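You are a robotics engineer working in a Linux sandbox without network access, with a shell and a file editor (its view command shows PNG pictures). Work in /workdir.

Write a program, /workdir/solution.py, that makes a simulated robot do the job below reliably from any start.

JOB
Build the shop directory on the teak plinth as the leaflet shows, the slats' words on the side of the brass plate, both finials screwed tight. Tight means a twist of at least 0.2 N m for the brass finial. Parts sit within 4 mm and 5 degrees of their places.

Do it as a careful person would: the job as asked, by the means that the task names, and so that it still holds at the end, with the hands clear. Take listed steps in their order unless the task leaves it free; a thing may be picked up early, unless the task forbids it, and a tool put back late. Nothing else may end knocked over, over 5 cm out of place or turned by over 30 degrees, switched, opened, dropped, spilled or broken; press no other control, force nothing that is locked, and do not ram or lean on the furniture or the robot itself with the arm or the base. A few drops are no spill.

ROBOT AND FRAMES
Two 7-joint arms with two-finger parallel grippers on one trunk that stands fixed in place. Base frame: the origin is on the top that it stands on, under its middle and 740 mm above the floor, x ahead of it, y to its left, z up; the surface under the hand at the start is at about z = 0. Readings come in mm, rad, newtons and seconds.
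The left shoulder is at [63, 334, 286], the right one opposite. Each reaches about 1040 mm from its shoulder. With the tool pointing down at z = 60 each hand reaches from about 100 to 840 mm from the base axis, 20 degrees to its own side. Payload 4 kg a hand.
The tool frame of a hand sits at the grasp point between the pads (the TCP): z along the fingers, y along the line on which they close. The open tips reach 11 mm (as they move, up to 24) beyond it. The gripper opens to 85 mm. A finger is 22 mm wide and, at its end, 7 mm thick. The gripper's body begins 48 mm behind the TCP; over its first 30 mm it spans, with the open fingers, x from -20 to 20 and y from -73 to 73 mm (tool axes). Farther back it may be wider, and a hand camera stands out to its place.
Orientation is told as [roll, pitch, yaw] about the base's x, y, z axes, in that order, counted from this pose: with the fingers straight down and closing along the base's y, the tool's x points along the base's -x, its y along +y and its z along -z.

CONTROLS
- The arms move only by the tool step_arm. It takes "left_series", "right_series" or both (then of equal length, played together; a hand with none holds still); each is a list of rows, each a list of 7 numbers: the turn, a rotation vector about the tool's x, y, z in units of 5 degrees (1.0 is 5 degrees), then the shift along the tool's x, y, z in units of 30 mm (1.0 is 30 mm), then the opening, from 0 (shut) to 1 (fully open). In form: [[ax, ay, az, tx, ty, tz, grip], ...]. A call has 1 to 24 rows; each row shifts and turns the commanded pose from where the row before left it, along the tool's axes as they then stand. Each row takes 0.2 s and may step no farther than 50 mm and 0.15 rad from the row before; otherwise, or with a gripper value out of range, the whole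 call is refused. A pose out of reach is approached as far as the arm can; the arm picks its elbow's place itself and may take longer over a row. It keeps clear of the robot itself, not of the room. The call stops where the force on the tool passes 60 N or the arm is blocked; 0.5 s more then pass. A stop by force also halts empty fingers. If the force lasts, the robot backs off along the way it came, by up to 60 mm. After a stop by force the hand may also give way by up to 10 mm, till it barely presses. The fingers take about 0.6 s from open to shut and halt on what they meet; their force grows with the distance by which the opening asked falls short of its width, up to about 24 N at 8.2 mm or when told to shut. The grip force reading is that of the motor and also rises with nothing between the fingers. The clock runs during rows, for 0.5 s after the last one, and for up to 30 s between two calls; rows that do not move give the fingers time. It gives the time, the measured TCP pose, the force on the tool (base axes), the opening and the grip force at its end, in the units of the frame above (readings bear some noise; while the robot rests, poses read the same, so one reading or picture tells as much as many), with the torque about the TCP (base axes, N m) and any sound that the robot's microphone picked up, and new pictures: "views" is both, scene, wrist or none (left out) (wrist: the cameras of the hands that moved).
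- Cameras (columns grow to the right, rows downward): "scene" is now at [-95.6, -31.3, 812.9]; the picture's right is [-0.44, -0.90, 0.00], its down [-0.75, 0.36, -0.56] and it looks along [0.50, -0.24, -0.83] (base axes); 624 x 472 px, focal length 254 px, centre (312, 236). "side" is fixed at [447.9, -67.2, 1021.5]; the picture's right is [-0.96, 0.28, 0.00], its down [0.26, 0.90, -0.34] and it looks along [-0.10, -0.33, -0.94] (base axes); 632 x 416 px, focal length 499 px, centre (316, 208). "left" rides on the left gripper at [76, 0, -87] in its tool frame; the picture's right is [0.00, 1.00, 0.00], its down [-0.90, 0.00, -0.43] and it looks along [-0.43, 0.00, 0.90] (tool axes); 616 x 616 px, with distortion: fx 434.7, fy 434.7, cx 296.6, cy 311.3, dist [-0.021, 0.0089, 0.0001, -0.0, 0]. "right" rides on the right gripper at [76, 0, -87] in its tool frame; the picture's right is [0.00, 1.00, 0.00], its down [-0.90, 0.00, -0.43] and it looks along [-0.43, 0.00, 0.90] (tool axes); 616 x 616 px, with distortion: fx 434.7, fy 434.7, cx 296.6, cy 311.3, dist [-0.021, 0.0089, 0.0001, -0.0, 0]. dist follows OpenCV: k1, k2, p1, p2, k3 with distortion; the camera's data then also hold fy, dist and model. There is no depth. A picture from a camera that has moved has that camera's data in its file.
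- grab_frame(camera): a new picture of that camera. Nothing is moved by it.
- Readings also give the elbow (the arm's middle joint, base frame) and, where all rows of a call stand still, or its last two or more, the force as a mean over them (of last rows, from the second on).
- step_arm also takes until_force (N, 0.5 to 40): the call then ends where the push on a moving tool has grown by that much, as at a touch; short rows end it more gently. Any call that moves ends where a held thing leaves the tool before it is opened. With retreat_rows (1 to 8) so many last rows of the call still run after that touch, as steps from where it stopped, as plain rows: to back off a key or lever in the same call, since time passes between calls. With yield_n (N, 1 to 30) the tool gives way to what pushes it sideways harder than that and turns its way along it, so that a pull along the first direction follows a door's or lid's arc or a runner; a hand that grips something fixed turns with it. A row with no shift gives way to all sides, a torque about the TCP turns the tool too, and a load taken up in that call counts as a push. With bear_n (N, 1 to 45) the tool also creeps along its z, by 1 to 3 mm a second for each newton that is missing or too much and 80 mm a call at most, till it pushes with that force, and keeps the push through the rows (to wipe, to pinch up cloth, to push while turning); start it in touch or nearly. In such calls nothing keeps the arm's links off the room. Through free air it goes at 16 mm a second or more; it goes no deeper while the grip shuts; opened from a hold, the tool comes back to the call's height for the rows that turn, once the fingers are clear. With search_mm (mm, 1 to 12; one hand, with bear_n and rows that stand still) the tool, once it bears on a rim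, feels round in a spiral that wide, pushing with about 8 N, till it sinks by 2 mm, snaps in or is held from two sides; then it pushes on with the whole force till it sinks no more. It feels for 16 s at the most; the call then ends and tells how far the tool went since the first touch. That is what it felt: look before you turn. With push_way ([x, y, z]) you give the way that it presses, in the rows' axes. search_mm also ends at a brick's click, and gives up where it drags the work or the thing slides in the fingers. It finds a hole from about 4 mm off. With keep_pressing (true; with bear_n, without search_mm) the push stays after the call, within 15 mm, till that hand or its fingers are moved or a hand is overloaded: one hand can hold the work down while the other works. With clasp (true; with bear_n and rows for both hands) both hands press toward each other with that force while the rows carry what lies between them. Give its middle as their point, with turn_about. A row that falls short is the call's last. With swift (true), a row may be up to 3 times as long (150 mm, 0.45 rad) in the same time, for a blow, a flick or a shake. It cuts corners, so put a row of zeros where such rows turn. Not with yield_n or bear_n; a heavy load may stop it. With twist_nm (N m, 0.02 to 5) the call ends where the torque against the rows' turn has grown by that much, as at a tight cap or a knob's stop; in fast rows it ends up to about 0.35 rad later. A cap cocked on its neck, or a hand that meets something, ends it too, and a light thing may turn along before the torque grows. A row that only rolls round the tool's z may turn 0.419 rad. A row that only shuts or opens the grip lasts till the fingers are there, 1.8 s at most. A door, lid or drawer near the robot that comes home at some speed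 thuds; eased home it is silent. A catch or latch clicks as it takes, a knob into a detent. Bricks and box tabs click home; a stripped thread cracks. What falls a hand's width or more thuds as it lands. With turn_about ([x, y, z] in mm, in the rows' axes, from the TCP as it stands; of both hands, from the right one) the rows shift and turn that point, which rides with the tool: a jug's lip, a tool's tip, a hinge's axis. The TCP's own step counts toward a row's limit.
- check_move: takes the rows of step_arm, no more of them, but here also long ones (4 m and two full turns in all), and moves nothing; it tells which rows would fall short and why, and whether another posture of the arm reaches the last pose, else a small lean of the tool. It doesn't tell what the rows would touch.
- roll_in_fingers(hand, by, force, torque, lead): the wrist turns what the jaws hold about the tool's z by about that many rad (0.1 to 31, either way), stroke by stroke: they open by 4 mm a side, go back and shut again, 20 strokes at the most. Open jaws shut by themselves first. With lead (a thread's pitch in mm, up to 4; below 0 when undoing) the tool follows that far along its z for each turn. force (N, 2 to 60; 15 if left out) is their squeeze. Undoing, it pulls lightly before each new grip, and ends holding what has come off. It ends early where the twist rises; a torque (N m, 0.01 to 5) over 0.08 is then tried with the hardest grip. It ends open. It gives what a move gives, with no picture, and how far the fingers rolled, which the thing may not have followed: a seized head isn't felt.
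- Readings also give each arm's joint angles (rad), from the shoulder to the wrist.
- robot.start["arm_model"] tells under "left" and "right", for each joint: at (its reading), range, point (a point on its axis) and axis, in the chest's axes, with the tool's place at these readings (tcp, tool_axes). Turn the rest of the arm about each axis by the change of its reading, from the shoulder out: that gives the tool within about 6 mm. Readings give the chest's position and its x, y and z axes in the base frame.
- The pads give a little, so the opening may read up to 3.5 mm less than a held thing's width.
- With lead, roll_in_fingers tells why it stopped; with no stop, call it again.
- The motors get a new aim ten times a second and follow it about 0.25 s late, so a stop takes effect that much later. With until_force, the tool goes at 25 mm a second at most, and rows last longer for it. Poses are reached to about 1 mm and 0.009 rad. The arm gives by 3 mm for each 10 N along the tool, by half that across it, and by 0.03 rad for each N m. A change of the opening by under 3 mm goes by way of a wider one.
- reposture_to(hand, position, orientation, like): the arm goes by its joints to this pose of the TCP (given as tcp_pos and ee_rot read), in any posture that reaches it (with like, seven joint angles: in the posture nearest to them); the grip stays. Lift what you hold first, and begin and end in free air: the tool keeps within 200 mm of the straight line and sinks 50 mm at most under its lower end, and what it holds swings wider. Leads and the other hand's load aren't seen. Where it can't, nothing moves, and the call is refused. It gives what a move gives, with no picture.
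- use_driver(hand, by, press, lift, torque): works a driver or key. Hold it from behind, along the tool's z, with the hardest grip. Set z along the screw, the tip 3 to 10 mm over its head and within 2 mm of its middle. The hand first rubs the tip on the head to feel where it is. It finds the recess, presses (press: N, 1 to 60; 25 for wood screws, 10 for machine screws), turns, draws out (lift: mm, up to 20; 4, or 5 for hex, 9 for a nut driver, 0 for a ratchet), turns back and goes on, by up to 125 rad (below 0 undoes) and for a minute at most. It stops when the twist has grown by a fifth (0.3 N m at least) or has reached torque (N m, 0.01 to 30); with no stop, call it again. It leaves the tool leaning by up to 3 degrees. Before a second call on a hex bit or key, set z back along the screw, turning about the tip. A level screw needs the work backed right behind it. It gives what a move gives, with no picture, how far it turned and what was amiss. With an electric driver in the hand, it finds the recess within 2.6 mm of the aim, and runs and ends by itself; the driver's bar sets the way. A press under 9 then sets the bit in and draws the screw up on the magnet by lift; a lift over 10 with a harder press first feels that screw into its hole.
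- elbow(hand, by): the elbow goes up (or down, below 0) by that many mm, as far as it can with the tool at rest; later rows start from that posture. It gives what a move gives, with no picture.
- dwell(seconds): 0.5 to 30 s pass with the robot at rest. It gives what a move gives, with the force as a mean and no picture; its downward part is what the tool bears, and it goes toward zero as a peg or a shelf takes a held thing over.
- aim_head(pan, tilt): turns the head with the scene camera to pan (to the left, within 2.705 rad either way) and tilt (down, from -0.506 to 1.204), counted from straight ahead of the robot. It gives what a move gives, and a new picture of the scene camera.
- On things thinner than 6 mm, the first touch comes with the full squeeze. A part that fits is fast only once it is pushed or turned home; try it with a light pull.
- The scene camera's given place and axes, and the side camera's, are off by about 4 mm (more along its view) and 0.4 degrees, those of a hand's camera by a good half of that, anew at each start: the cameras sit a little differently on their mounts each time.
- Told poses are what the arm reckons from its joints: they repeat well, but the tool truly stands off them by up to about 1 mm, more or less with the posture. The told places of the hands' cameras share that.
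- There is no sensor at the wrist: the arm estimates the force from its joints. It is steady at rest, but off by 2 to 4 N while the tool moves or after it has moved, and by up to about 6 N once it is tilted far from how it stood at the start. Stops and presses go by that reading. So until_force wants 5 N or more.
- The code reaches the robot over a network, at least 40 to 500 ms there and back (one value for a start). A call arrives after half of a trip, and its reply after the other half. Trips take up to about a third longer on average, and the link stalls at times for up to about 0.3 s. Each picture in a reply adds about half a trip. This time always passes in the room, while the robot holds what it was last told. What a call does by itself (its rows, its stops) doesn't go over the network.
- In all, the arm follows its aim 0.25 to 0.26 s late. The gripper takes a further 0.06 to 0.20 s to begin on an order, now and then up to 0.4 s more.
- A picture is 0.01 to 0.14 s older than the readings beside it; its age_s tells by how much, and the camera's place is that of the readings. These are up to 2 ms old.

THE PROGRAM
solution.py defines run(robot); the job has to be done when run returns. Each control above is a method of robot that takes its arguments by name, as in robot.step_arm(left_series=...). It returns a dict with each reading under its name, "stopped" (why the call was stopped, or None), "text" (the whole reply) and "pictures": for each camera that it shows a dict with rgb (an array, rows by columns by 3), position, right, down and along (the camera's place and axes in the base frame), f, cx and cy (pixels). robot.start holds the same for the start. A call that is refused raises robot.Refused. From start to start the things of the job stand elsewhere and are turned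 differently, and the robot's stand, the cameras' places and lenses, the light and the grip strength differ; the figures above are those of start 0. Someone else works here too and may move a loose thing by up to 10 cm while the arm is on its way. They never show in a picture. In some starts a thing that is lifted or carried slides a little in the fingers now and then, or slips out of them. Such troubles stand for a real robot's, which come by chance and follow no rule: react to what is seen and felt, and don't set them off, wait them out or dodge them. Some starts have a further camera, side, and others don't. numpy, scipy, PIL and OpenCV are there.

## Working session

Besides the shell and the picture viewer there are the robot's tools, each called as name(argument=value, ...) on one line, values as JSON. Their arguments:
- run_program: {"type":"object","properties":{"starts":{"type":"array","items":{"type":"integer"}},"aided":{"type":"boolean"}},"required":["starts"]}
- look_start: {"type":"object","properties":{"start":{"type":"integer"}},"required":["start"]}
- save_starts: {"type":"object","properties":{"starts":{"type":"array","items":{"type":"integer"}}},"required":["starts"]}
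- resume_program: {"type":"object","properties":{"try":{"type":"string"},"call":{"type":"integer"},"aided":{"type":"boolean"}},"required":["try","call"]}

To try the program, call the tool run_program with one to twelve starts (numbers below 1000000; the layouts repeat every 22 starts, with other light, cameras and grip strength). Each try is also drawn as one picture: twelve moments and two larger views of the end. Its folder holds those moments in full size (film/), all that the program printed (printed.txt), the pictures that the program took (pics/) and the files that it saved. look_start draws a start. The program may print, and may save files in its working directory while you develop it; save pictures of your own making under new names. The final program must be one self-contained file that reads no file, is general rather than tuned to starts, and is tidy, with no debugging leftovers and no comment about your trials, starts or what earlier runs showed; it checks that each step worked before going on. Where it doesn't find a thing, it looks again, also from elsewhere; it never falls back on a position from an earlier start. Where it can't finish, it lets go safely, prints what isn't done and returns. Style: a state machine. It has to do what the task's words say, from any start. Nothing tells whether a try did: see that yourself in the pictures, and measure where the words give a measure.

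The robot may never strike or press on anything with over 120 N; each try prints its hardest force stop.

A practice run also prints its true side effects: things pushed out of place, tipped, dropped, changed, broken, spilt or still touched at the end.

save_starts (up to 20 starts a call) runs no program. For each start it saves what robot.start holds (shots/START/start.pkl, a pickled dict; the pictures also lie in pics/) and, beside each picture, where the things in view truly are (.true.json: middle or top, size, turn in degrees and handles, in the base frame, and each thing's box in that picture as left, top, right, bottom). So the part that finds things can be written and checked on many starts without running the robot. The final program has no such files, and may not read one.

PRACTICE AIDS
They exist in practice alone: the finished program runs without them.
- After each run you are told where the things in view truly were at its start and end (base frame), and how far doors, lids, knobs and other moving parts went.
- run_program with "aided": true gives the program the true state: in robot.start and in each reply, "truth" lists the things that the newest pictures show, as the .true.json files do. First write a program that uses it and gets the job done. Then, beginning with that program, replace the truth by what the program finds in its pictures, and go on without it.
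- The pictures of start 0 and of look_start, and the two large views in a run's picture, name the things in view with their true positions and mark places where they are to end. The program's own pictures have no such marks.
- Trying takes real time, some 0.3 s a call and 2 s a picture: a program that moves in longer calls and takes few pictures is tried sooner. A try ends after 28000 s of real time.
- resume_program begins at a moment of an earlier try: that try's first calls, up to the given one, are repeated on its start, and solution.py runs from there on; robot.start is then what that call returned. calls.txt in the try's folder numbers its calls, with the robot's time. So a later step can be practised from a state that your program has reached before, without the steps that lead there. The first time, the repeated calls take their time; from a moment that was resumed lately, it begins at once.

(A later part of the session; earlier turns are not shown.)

run_program(starts=[80014,80015,80016,80018,80019,80020,80025,80029,80032,80033])

```text
start 80014: the program ran to its end; ended at 3196 s after 998 calls; force stops 0; side effects: none; picture: runs/041_start80014/film.png
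truly, at the start (base frame, mm): teak plinth middle [333.0, -377.0, 20.0], turned -39.0 degrees; top rail middle [400.0, -630.0, 7.0], turned -25.0 degrees; grooved post middle [605.0, -411.0, 112.0], turned -43.0 degrees; grooved post middle [664.0, -465.0, 112.0], turned -43.0 degrees; name slat middle [112.0, -148.0, 21.0], turned -43.0 degrees; name slat middle [55.0, -210.0, 21.0], turned -43.0 degrees; name slat middle [198.0, -56.0, 21.0], turned -43.0 degrees; name slat middle [141.0, -117.0, 21.0], turned -43.0 degrees; name slat middle [83.0, -179.0, 21.0], turned -43.0 degrees; name slat middle [169.0, -87.0, 21.0], turned -43.0 degrees; brass finial middle [483.0, -588.0, 12.0], turned -13.0 degrees; brass finial middle [639.0, -593.0, 12.0], turned -47.0 degrees; directory leaflet middle [648.0, -187.0, 133.0], turned -43.0 degrees; post holder middle [634.0, -438.0, 16.0], turned -43.0 degrees
truly, at the end (base frame, mm): teak plinth middle [333.0, -377.0, 20.0], turned -40.0 degrees; top rail middle [334.0, -376.0, 203.0], turned -40.0 degrees; grooved post middle [273.0, -326.0, 115.0], turned -40.0 degrees; grooved post middle [394.0, -428.0, 115.0], turned 139.0 degrees; name slat middle [333.0, -377.0, 52.0], turned -40.0 degrees; name slat middle [334.0, -377.0, 78.0], turned -40.0 degrees; name slat middle [334.0, -377.0, 104.0], turned -40.0 degrees; name slat middle [334.0, -377.0, 130.0], turned -40.0 degrees; name slat middle [334.0, -377.0, 156.0], turned -40.0 degrees; name slat middle [334.0, -377.0, 182.0], turned -40.0 degrees; brass finial middle [271.0, -324.0, 222.0], turned 92.0 degrees; brass finial middle [397.0, -430.0, 222.0], turned 7.0 degrees
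The first post is in place.
The second post is in place.
Trouble: the blue slat slipped out of the fingers.
The blue slat is in place.
The yellow slat is in place.
The green slat is in place.
The white slat is in place.
The red slat is in place.
The black slat is in place.
Trouble: the top rail is no longer where it was.
The top rail is in place.
The first finial is in place.
Trouble: the second finial did not screw on (None).
Trouble: the second finial did not screw on (None).
The second finial is in place.
The directory is built.

start 80015: the program ran to its end; ended at 1406 s after 793 calls; force stops 2, the hardest at 77 N; side effects: dr yellow on the floor; picture: runs/041_start80015/film.png
truly, at the start (base frame, mm): teak plinth middle [134.0, -537.0, 20.0], turned -80.0 degrees; top rail middle [3.0, -676.0, 7.0], turned -86.0 degrees; grooved post middle [232.0, -792.0, 112.0], turned -63.0 degrees; grooved post middle [268.0, -864.0, 112.0], turned -63.0 degrees; name slat middle [36.0, -180.0, 21.0], turned -104.0 degrees; name slat middle [-46.0, -160.0, 21.0], turned -104.0 degrees; name slat middle [158.0, -210.0, 21.0], turned -104.0 degrees; name slat middle [77.0, -190.0, 21.0], turned -104.0 degrees; name slat middle [-5.0, -170.0, 21.0], turned -104.0 degrees; name slat middle [117.0, -200.0, 21.0], turned -104.0 degrees; brass finial middle [115.0, -727.0, 12.0], turned -124.0 degrees; brass finial middle [93.0, -818.0, 12.0], turned -101.0 degrees; directory leaflet middle [378.0, -506.0, 133.0], turned -84.0 degrees; reflective tape roll middle [510.0, -20.0, 13.0], turned -90.0 degrees
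truly, at the end (base frame, mm): teak plinth middle [134.0, -537.0, 20.0], turned -80.0 degrees; top rail middle [3.0, -676.0, 7.0], turned -86.0 degrees; grooved post middle [121.0, -460.0, 115.0], turned -80.0 degrees; grooved post middle [148.0, -615.0, 115.0], turned 100.0 degrees; name slat middle [135.0, -538.0, 52.0], turned -80.0 degrees; name slat middle [-122.0, 5.0, -737.0], turned 20.0 degrees; name slat middle [301.0, -196.0, 3.0], turned 160.0 degrees; name slat middle [74.0, -190.0, 21.0], turned -104.0 degrees; name slat middle [-8.0, -170.0, 21.0], turned -104.0 degrees; name slat middle [185.0, -36.0, 13.0], turned 113.0 degrees; brass finial middle [115.0, -727.0, 12.0], turned -124.0 degrees; brass finial middle [93.0, -818.0, 12.0], turned -101.0 degrees; directory leaflet middle [354.0, -572.0, 133.0], turned -85.0 degrees; post holder middle [250.0, -828.0, 16.0], turned -63.0 degrees
The first post is in place.
The second post is in place.
The blue slat is in place.
Trouble: the yellow slat slipped out of the fingers.
Trouble: the yellow slat slipped out of the fingers.
Trouble: the green slat slipped out of the fingers.
Trouble: the right arm did not get where it should (stopped in row 22 (right hand): the force on the tool passed its limit at 69 N (the readings are from after the stop); the commanded pose is now the measured one).
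Trouble: no hand can get at the yellow slat.
Trouble: no hand can get at the yellow slat.
Trouble: the right arm did not get where it should (stopped in row 23 (right hand): the force on the tool passed its limit at 77 N (the readings are from after the stop); the commanded pose is now the measured one).
Trouble: no hand can get at the yellow slat.
Trouble: no hand can get at the yellow slat.
Not done: yellow slat, green slat, white slat, red slat, black slat, top rail, first finial, second finial.

start 80016: the program ran to its end; ended at 1577 s after 680 calls; force stops 0; side effects: none; picture: runs/041_start80016/film.png
truly, at the start (base frame, mm): teak plinth middle [321.0, -377.0, 20.0], turned -26.0 degrees; top rail middle [458.0, -695.0, 7.0], turned -28.0 degrees; grooved post middle [643.0, -520.0, 112.0], turned -45.0 degrees; grooved post middle [700.0, -577.0, 112.0], turned -45.0 degrees; name slat middle [135.0, -92.0, 21.0], turned -50.0 degrees; name slat middle [71.0, -146.0, 21.0], turned -50.0 degrees; name slat middle [232.0, -10.0, 21.0], turned -50.0 degrees; name slat middle [167.0, -65.0, 21.0], turned -50.0 degrees; name slat middle [103.0, -119.0, 21.0], turned -50.0 degrees; name slat middle [200.0, -37.0, 21.0], turned -50.0 degrees; brass finial middle [503.0, -531.0, 12.0], turned -78.0 degrees; brass finial middle [541.0, -463.0, 12.0], turned -19.0 degrees; post holder middle [671.0, -549.0, 16.0], turned -45.0 degrees; directory leaflet middle [595.0, -248.0, 133.0], turned -44.0 degrees
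truly, at the end (base frame, mm): teak plinth middle [321.0, -377.0, 20.0], turned -26.0 degrees; top rail middle [321.0, -376.0, 203.0], turned -25.0 degrees; grooved post middle [250.0, -342.0, 115.0], turned -26.0 degrees; grooved post middle [392.0, -411.0, 115.0], turned 153.0 degrees; name slat middle [321.0, -376.0, 52.0], turned -26.0 degrees; name slat middle [321.0, -376.0, 78.0], turned -26.0 degrees; name slat middle [321.0, -376.0, 104.0], turned -26.0 degrees; name slat middle [321.0, -376.0, 130.0], turned -25.0 degrees; name slat middle [321.0, -376.0, 156.0], turned -26.0 degrees; name slat middle [321.0, -376.0, 182.0], turned -26.0 degrees; brass finial middle [395.0, -412.0, 222.0], turned 14.0 degrees; brass finial middle [247.0, -341.0, 222.0], turned 61.0 degrees
The first post is in place.
The second post is in place.
The blue slat is in place.
The yellow slat is in place.
The green slat is in place.
The white slat is in place.
The red slat is in place.
The black slat is in place.
The top rail is in place.
The first finial is in place.
The second finial is in place.
The directory is built.

start 80018: the program ran to its end; ended at 1535 s after 739 calls; force stops 0; side effects: none; picture: runs/041_start80018/film.png
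truly, at the start (base frame, mm): teak plinth middle [370.0, -356.0, 20.0], turned -28.0 degrees; top rail middle [324.0, -618.0, 7.0], turned -42.0 degrees; grooved post middle [601.0, -539.0, 112.0], turned -27.0 degrees; grooved post middle [673.0, -576.0, 112.0], turned -27.0 degrees; name slat middle [154.0, -131.0, 21.0], turned -81.0 degrees; name slat middle [71.0, -145.0, 21.0], turned -81.0 degrees; name slat middle [278.0, -111.0, 21.0], turned -81.0 degrees; name slat middle [195.0, -124.0, 21.0], turned -81.0 degrees; name slat middle [113.0, -138.0, 21.0], turned -81.0 degrees; name slat middle [237.0, -117.0, 21.0], turned -81.0 degrees; brass finial middle [505.0, -500.0, 12.0], turned -54.0 degrees; brass finial middle [470.0, -543.0, 12.0], turned -17.0 degrees; directory leaflet middle [628.0, -174.0, 133.0], turned -47.0 degrees; post holder middle [637.0, -558.0, 16.0], turned -27.0 degrees
truly, at the end (base frame, mm): teak plinth middle [370.0, -356.0, 20.0], turned -28.0 degrees; top rail middle [369.0, -356.0, 203.0], turned -27.0 degrees; grooved post middle [300.0, -319.0, 115.0], turned -28.0 degrees; grooved post middle [440.0, -393.0, 115.0], turned 151.0 degrees; name slat middle [370.0, -356.0, 52.0], turned -28.0 degrees; name slat middle [370.0, -356.0, 78.0], turned -28.0 degrees; name slat middle [370.0, -356.0, 104.0], turned -28.0 degrees; name slat middle [370.0, -356.0, 130.0], turned -28.0 degrees; name slat middle [370.0, -355.0, 156.0], turned -28.0 degrees; name slat middle [370.0, -355.0, 182.0], turned -28.0 degrees; brass finial middle [298.0, -317.0, 222.0], turned 46.0 degrees; brass finial middle [443.0, -394.0, 222.0], turned 79.0 degrees
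The first post is in place.
The second post is in place.
The blue slat is in place.
Trouble: the yellow slat slipped out of the fingers.
The yellow slat is in place.
The green slat is in place.
The white slat is in place.
Trouble: the red slat slipped out of the fingers.
The red slat is in place.
The black slat is in place.
The top rail is in place.
The first finial is in place.
The second finial is in place.
The directory is built.

start 80019: the program ran to its end; ended at 1401 s after 674 calls; force stops 0; side effects: none; picture: runs/041_start80019/film.png
truly, at the start (base frame, mm): teak plinth middle [381.0, -387.0, 20.0], turned -60.0 degrees; top rail middle [415.0, -685.0, 7.0], turned -61.0 degrees; grooved post middle [659.0, -467.0, 112.0], turned -44.0 degrees; grooved post middle [716.0, -523.0, 112.0], turned -44.0 degrees; name slat middle [86.0, -116.0, 21.0], turned -39.0 degrees; name slat middle [33.0, -182.0, 21.0], turned -39.0 degrees; name slat middle [165.0, -18.0, 21.0], turned -39.0 degrees; name slat middle [113.0, -84.0, 21.0], turned -39.0 degrees; name slat middle [60.0, -149.0, 21.0], turned -39.0 degrees; name slat middle [139.0, -51.0, 21.0], turned -39.0 degrees; brass finial middle [537.0, -533.0, 12.0], turned -42.0 degrees; brass finial middle [504.0, -587.0, 12.0], turned -24.0 degrees; directory leaflet middle [530.0, -165.0, 133.0], turned -47.0 degrees; post holder middle [687.0, -495.0, 16.0], turned -44.0 degrees; slat holder middle [99.0, -100.0, 9.0], turned -39.0 degrees
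truly, at the end (base frame, mm): teak plinth middle [381.0, -387.0, 20.0], turned -60.0 degrees; top rail middle [381.0, -386.0, 203.0], turned -60.0 degrees; grooved post middle [342.0, -318.0, 115.0], turned -61.0 degrees; grooved post middle [421.0, -455.0, 115.0], turned 119.0 degrees; name slat middle [381.0, -386.0, 52.0], turned -60.0 degrees; name slat middle [381.0, -386.0, 78.0], turned -60.0 degrees; name slat middle [382.0, -386.0, 104.0], turned -60.0 degrees; name slat middle [382.0, -386.0, 130.0], turned -60.0 degrees; name slat middle [382.0, -386.0, 156.0], turned -60.0 degrees; name slat middle [381.0, -386.0, 182.0], turned -60.0 degrees; brass finial middle [423.0, -458.0, 222.0], turned 31.0 degrees; brass finial middle [341.0, -315.0, 222.0], turned 107.0 degrees
The first post is in place.
The second post is in place.
The blue slat is in place.
The yellow slat is in place.
The green slat is in place.
The white slat is in place.
The red slat is in place.
The black slat is in place.
The top rail is in place.
The first finial is in place.
The second finial is in place.
The directory is built.

start 80020: the program ran to its end; ended at 1539 s after 743 calls; force stops 0; side effects: none; picture: runs/041_start80020/film.png
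truly, at the start (base frame, mm): teak plinth middle [290.0, -365.0, 20.0], turned -57.0 degrees; top rail middle [472.0, -636.0, 7.0], turned -48.0 degrees; grooved post middle [495.0, -435.0, 112.0], turned -29.0 degrees; grooved post middle [565.0, -474.0, 112.0], turned -29.0 degrees; name slat middle [123.0, -131.0, 21.0], turned -54.0 degrees; name slat middle [56.0, -181.0, 21.0], turned -54.0 degrees; name slat middle [225.0, -56.0, 21.0], turned -54.0 degrees; name slat middle [157.0, -106.0, 21.0], turned -54.0 degrees; name slat middle [90.0, -156.0, 21.0], turned -54.0 degrees; name slat middle [191.0, -81.0, 21.0], turned -54.0 degrees; brass finial middle [445.0, -539.0, 12.0], turned -47.0 degrees; brass finial middle [332.0, -602.0, 12.0], turned -21.0 degrees; directory leaflet middle [529.0, -192.0, 133.0], turned -42.0 degrees; post holder middle [530.0, -454.0, 16.0], turned -29.0 degrees
truly, at the end (base frame, mm): teak plinth middle [290.0, -365.0, 20.0], turned -57.0 degrees; top rail middle [290.0, -364.0, 203.0], turned -57.0 degrees; grooved post middle [247.0, -298.0, 115.0], turned -57.0 degrees; grooved post middle [334.0, -431.0, 115.0], turned 122.0 degrees; name slat middle [290.0, -364.0, 52.0], turned -57.0 degrees; name slat middle [290.0, -365.0, 78.0], turned -56.0 degrees; name slat middle [290.0, -365.0, 104.0], turned -57.0 degrees; name slat middle [290.0, -365.0, 130.0], turned -57.0 degrees; name slat middle [290.0, -365.0, 156.0], turned -57.0 degrees; name slat middle [290.0, -365.0, 182.0], turned -57.0 degrees; brass finial middle [335.0, -434.0, 222.0], turned 43.0 degrees; brass finial middle [245.0, -296.0, 222.0], turned 119.0 degrees; post holder middle [530.0, -454.0, 16.0], turned -29.0 degrees
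The first post is in place.
The second post is in place.
The blue slat is in place.
The yellow slat is in place.
The green slat is in place.
The white slat is in place.
The red slat is in place.
The black slat is in place.
The top rail is in place.
Trouble: the stud for the first finial is no longer where it was.
The first finial is in place.
The second finial is in place.
The directory is built.

start 80025: the program ran to its end; ended at 1398 s after 682 calls; force stops 0; side effects: none; picture: runs/041_start80025/film.png
truly, at the start (base frame, mm): teak plinth middle [371.0, -333.0, 20.0], turned -56.0 degrees; top rail middle [306.0, -565.0, 7.0], turned -35.0 degrees; grooved post middle [616.0, -479.0, 112.0], turned -39.0 degrees; grooved post middle [678.0, -529.0, 112.0], turned -39.0 degrees; name slat middle [189.0, -176.0, 21.0], turned -52.0 degrees; name slat middle [123.0, -228.0, 21.0], turned -52.0 degrees; name slat middle [289.0, -99.0, 21.0], turned -52.0 degrees; name slat middle [223.0, -150.0, 21.0], turned -52.0 degrees; name slat middle [156.0, -202.0, 21.0], turned -52.0 degrees; name slat middle [256.0, -125.0, 21.0], turned -52.0 degrees; brass finial middle [515.0, -541.0, 12.0], turned -47.0 degrees; brass finial middle [543.0, -588.0, 12.0], turned -74.0 degrees; directory leaflet middle [554.0, -148.0, 133.0], turned -47.0 degrees; post holder middle [647.0, -504.0, 16.0], turned -39.0 degrees
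truly, at the end (base frame, mm): teak plinth middle [371.0, -333.0, 20.0], turned -56.0 degrees; top rail middle [372.0, -332.0, 203.0], turned -56.0 degrees; grooved post middle [328.0, -267.0, 115.0], turned -57.0 degrees; grooved post middle [415.0, -398.0, 115.0], turned 123.0 degrees; name slat middle [371.0, -333.0, 52.0], turned -56.0 degrees; name slat middle [372.0, -333.0, 78.0], turned -56.0 degrees; name slat middle [372.0, -332.0, 104.0], turned -56.0 degrees; name slat middle [372.0, -333.0, 130.0], turned -56.0 degrees; name slat middle [372.0, -333.0, 156.0], turned -56.0 degrees; name slat middle [371.0, -332.0, 182.0], turned -56.0 degrees; brass finial middle [326.0, -264.0, 222.0], turned 72.0 degrees; brass finial middle [417.0, -401.0, 222.0], turned 21.0 degrees
The first post is in place.
The second post is in place.
The blue slat is in place.
The yellow slat is in place.
The green slat is in place.
The white slat is in place.
The red slat is in place.
The black slat is in place.
The top rail is in place.
The first finial is in place.
The second finial is in place.
The directory is built.

start 80029: the program ran to its end; ended at 1507 s after 767 calls; force stops 0; side effects: none; picture: runs/041_start80029/film.png
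truly, at the start (base frame, mm): teak plinth middle [327.0, -298.0, 20.0], turned -24.0 degrees; top rail middle [421.0, -631.0, 7.0], turned -74.0 degrees; grooved post middle [624.0, -524.0, 112.0], turned -79.0 degrees; grooved post middle [639.0, -602.0, 112.0], turned -79.0 degrees; name slat middle [111.0, -95.0, 21.0], turned -46.0 degrees; name slat middle [51.0, -154.0, 21.0], turned -46.0 degrees; name slat middle [201.0, -7.0, 21.0], turned -46.0 degrees; name slat middle [141.0, -66.0, 21.0], turned -46.0 degrees; name slat middle [81.0, -125.0, 21.0], turned -46.0 degrees; name slat middle [171.0, -37.0, 21.0], turned -46.0 degrees; brass finial middle [318.0, -492.0, 12.0], turned -15.0 degrees; brass finial middle [487.0, -506.0, 12.0], turned -54.0 degrees; directory leaflet middle [621.0, -201.0, 133.0], turned -48.0 degrees; post holder middle [632.0, -563.0, 16.0], turned -79.0 degrees
truly, at the end (base frame, mm): teak plinth middle [327.0, -298.0, 20.0], turned -24.0 degrees; top rail middle [327.0, -298.0, 203.0], turned -23.0 degrees; grooved post middle [255.0, -266.0, 115.0], turned -24.0 degrees; grooved post middle [399.0, -330.0, 115.0], turned 155.0 degrees; name slat middle [327.0, -298.0, 52.0], turned -24.0 degrees; name slat middle [328.0, -298.0, 78.0], turned -24.0 degrees; name slat middle [327.0, -298.0, 104.0], turned -24.0 degrees; name slat middle [327.0, -298.0, 130.0], turned -24.0 degrees; name slat middle [327.0, -298.0, 156.0], turned -24.0 degrees; name slat middle [327.0, -298.0, 182.0], turned -24.0 degrees; brass finial middle [402.0, -331.0, 222.0], turned 93.0 degrees; brass finial middle [253.0, -265.0, 222.0], turned 71.0 degrees
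truly, parts that move: mailer right inner wall turns from 90 (shut) to 0 (open) degrees: 0 at the start, 0 to 0 on the way, 0 at the end
The first post is in place.
The second post is in place.
The blue slat is in place.
Trouble: the yellow slat slipped out of the fingers.
The yellow slat is in place.
The green slat is in place.
The white slat is in place.
The red slat is in place.
The black slat is in place.
The top rail is in place.
The first finial is in place.
The second finial is in place.
The directory is built.

start 80032: the program ran to its end; ended at 1543 s after 711 calls; force stops 0; side effects: none; picture: runs/041_start80032/film.png
truly, at the start (base frame, mm): teak plinth middle [290.0, -339.0, 20.0], turned -46.0 degrees; top rail middle [418.0, -577.0, 7.0], turned -60.0 degrees; grooved post middle [467.0, -436.0, 112.0], turned -31.0 degrees; grooved post middle [536.0, -477.0, 112.0], turned -31.0 degrees; name slat middle [131.0, -142.0, 21.0], turned -35.0 degrees; name slat middle [83.0, -211.0, 21.0], turned -35.0 degrees; name slat middle [203.0, -38.0, 21.0], turned -35.0 degrees; name slat middle [155.0, -107.0, 21.0], turned -35.0 degrees; name slat middle [107.0, -177.0, 21.0], turned -35.0 degrees; name slat middle [179.0, -73.0, 21.0], turned -35.0 degrees; brass finial middle [281.0, -554.0, 12.0], turned -40.0 degrees; brass finial middle [594.0, -577.0, 12.0], turned -22.0 degrees; directory leaflet middle [571.0, -248.0, 133.0], turned -41.0 degrees; post holder middle [502.0, -457.0, 16.0], turned -31.0 degrees
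truly, at the end (base frame, mm): teak plinth middle [291.0, -339.0, 20.0], turned -46.0 degrees; top rail middle [290.0, -338.0, 203.0], turned -46.0 degrees; grooved post middle [236.0, -282.0, 115.0], turned -46.0 degrees; grooved post middle [346.0, -395.0, 115.0], turned 133.0 degrees; name slat middle [291.0, -339.0, 52.0], turned -46.0 degrees; name slat middle [291.0, -339.0, 78.0], turned -46.0 degrees; name slat middle [291.0, -339.0, 104.0], turned -46.0 degrees; name slat middle [291.0, -339.0, 130.0], turned -45.0 degrees; name slat middle [291.0, -339.0, 156.0], turned -45.0 degrees; name slat middle [290.0, -339.0, 182.0], turned -46.0 degrees; brass finial middle [234.0, -280.0, 222.0], turned 120.0 degrees; brass finial middle [348.0, -398.0, 222.0], turned 79.0 degrees; post holder middle [501.0, -457.0, 16.0], turned -31.0 degrees
The first post is in place.
The second post is in place.
The blue slat is in place.
The yellow slat is in place.
The green slat is in place.
The white slat is in place.
The red slat is in place.
The black slat is in place.
The top rail is in place.
The first finial is in place.
The second finial is in place.
The directory is built.

start 80033: the program ran to its end; ended at 1768 s after 786 calls; force stops 0; side effects: none; picture: runs/041_start80033/film.png
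truly, at the start (base frame, mm): teak plinth middle [165.0, -546.0, 20.0], turned -78.0 degrees; top rail middle [-10.0, -757.0, 7.0], turned -86.0 degrees; grooved post middle [223.0, -850.0, 112.0], turned -118.0 degrees; grooved post middle [185.0, -921.0, 112.0], turned -118.0 degrees; name slat middle [26.0, -151.0, 21.0], turned -102.0 degrees; name slat middle [-56.0, -134.0, 21.0], turned -102.0 degrees; name slat middle [149.0, -177.0, 21.0], turned -102.0 degrees; name slat middle [67.0, -160.0, 21.0], turned -102.0 degrees; name slat middle [-15.0, -143.0, 21.0], turned -102.0 degrees; name slat middle [108.0, -168.0, 21.0], turned -102.0 degrees; brass finial middle [131.0, -739.0, 12.0], turned -81.0 degrees; brass finial middle [69.0, -876.0, 12.0], turned -85.0 degrees; directory leaflet middle [432.0, -449.0, 133.0], turned -96.0 degrees; reflective tape roll middle [510.0, -20.0, 13.0], turned -90.0 degrees; post holder middle [204.0, -885.0, 16.0], turned -118.0 degrees
truly, at the end (base frame, mm): teak plinth middle [165.0, -546.0, 20.0], turned -78.0 degrees; top rail middle [165.0, -545.0, 203.0], turned -78.0 degrees; grooved post middle [149.0, -468.0, 115.0], turned -79.0 degrees; grooved post middle [182.0, -623.0, 115.0], turned 101.0 degrees; name slat middle [165.0, -545.0, 52.0], turned -78.0 degrees; name slat middle [165.0, -545.0, 78.0], turned -78.0 degrees; name slat middle [165.0, -545.0, 104.0], turned -78.0 degrees; name slat middle [165.0, -545.0, 130.0], turned -78.0 degrees; name slat middle [166.0, -545.0, 156.0], turned -78.0 degrees; name slat middle [166.0, -545.0, 182.0], turned -78.0 degrees; brass finial middle [149.0, -465.0, 222.0], turned 14.0 degrees; brass finial middle [182.0, -626.0, 222.0], turned 15.0 degrees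; directory leaflet middle [432.0, -449.0, 133.0], turned -96.0 degrees
The first post is in place.
The second post is in place.
The blue slat is in place.
The yellow slat is in place.
The green slat is in place.
The white slat is in place.
The red slat is in place.
The black slat is in place.
The top rail is in place.
The first finial is in place.
The second finial is in place.
The directory is built.
```

```bash
cd /workdir; cmp solution.py runs/041_start80014/solution.py && echo same; timeout 25 python t71.py 041
```

```text
same
```

View /workdir/tmp/a.png

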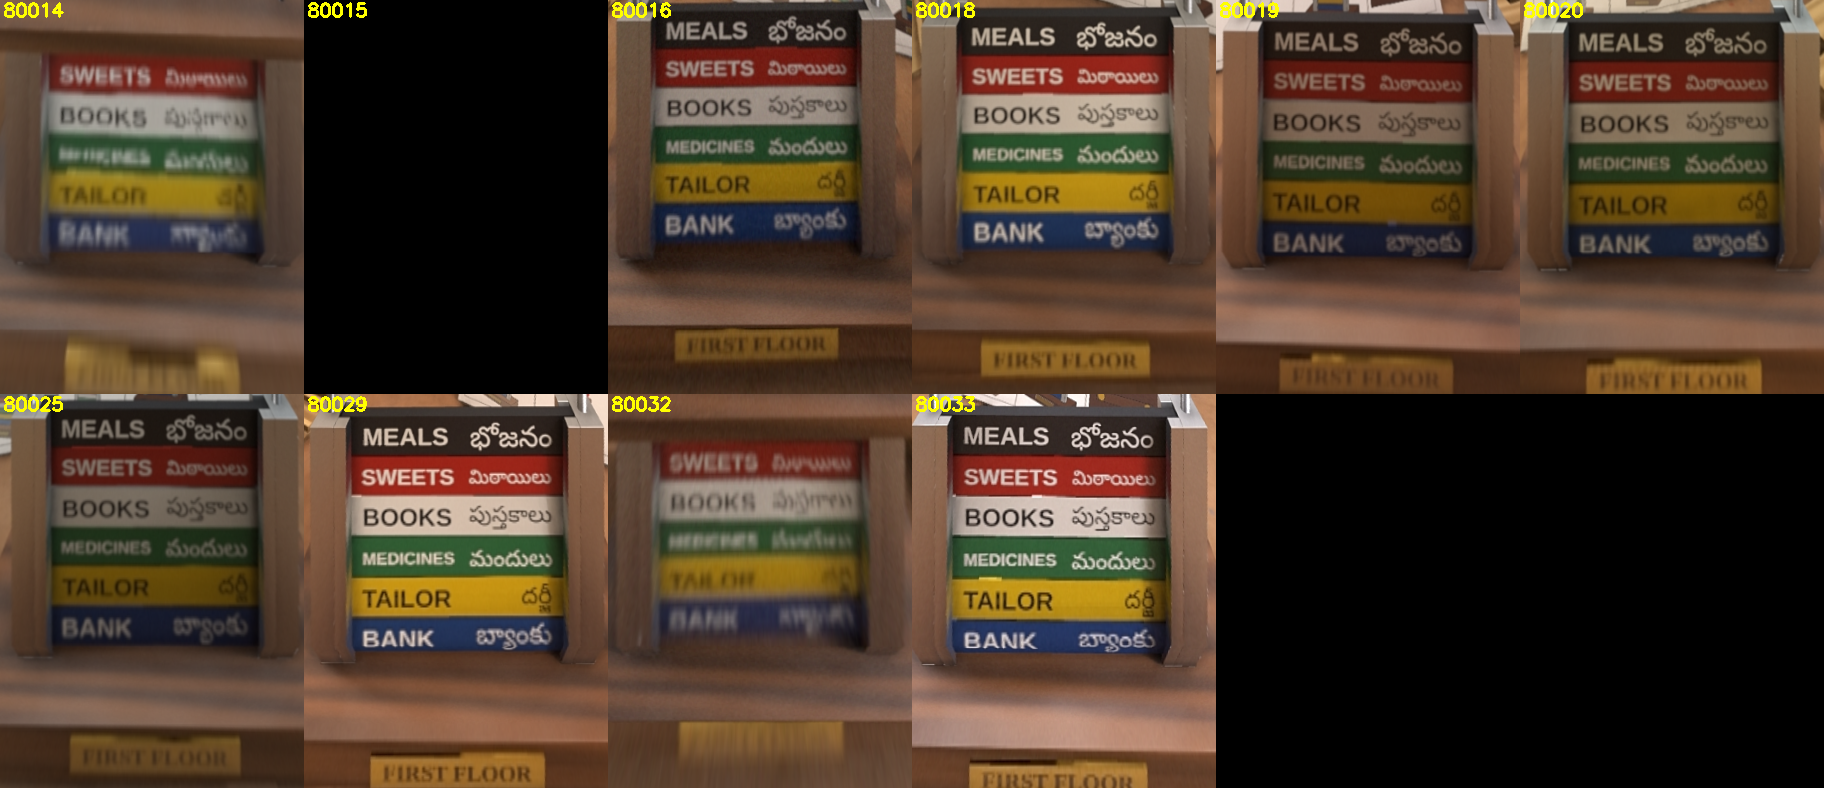

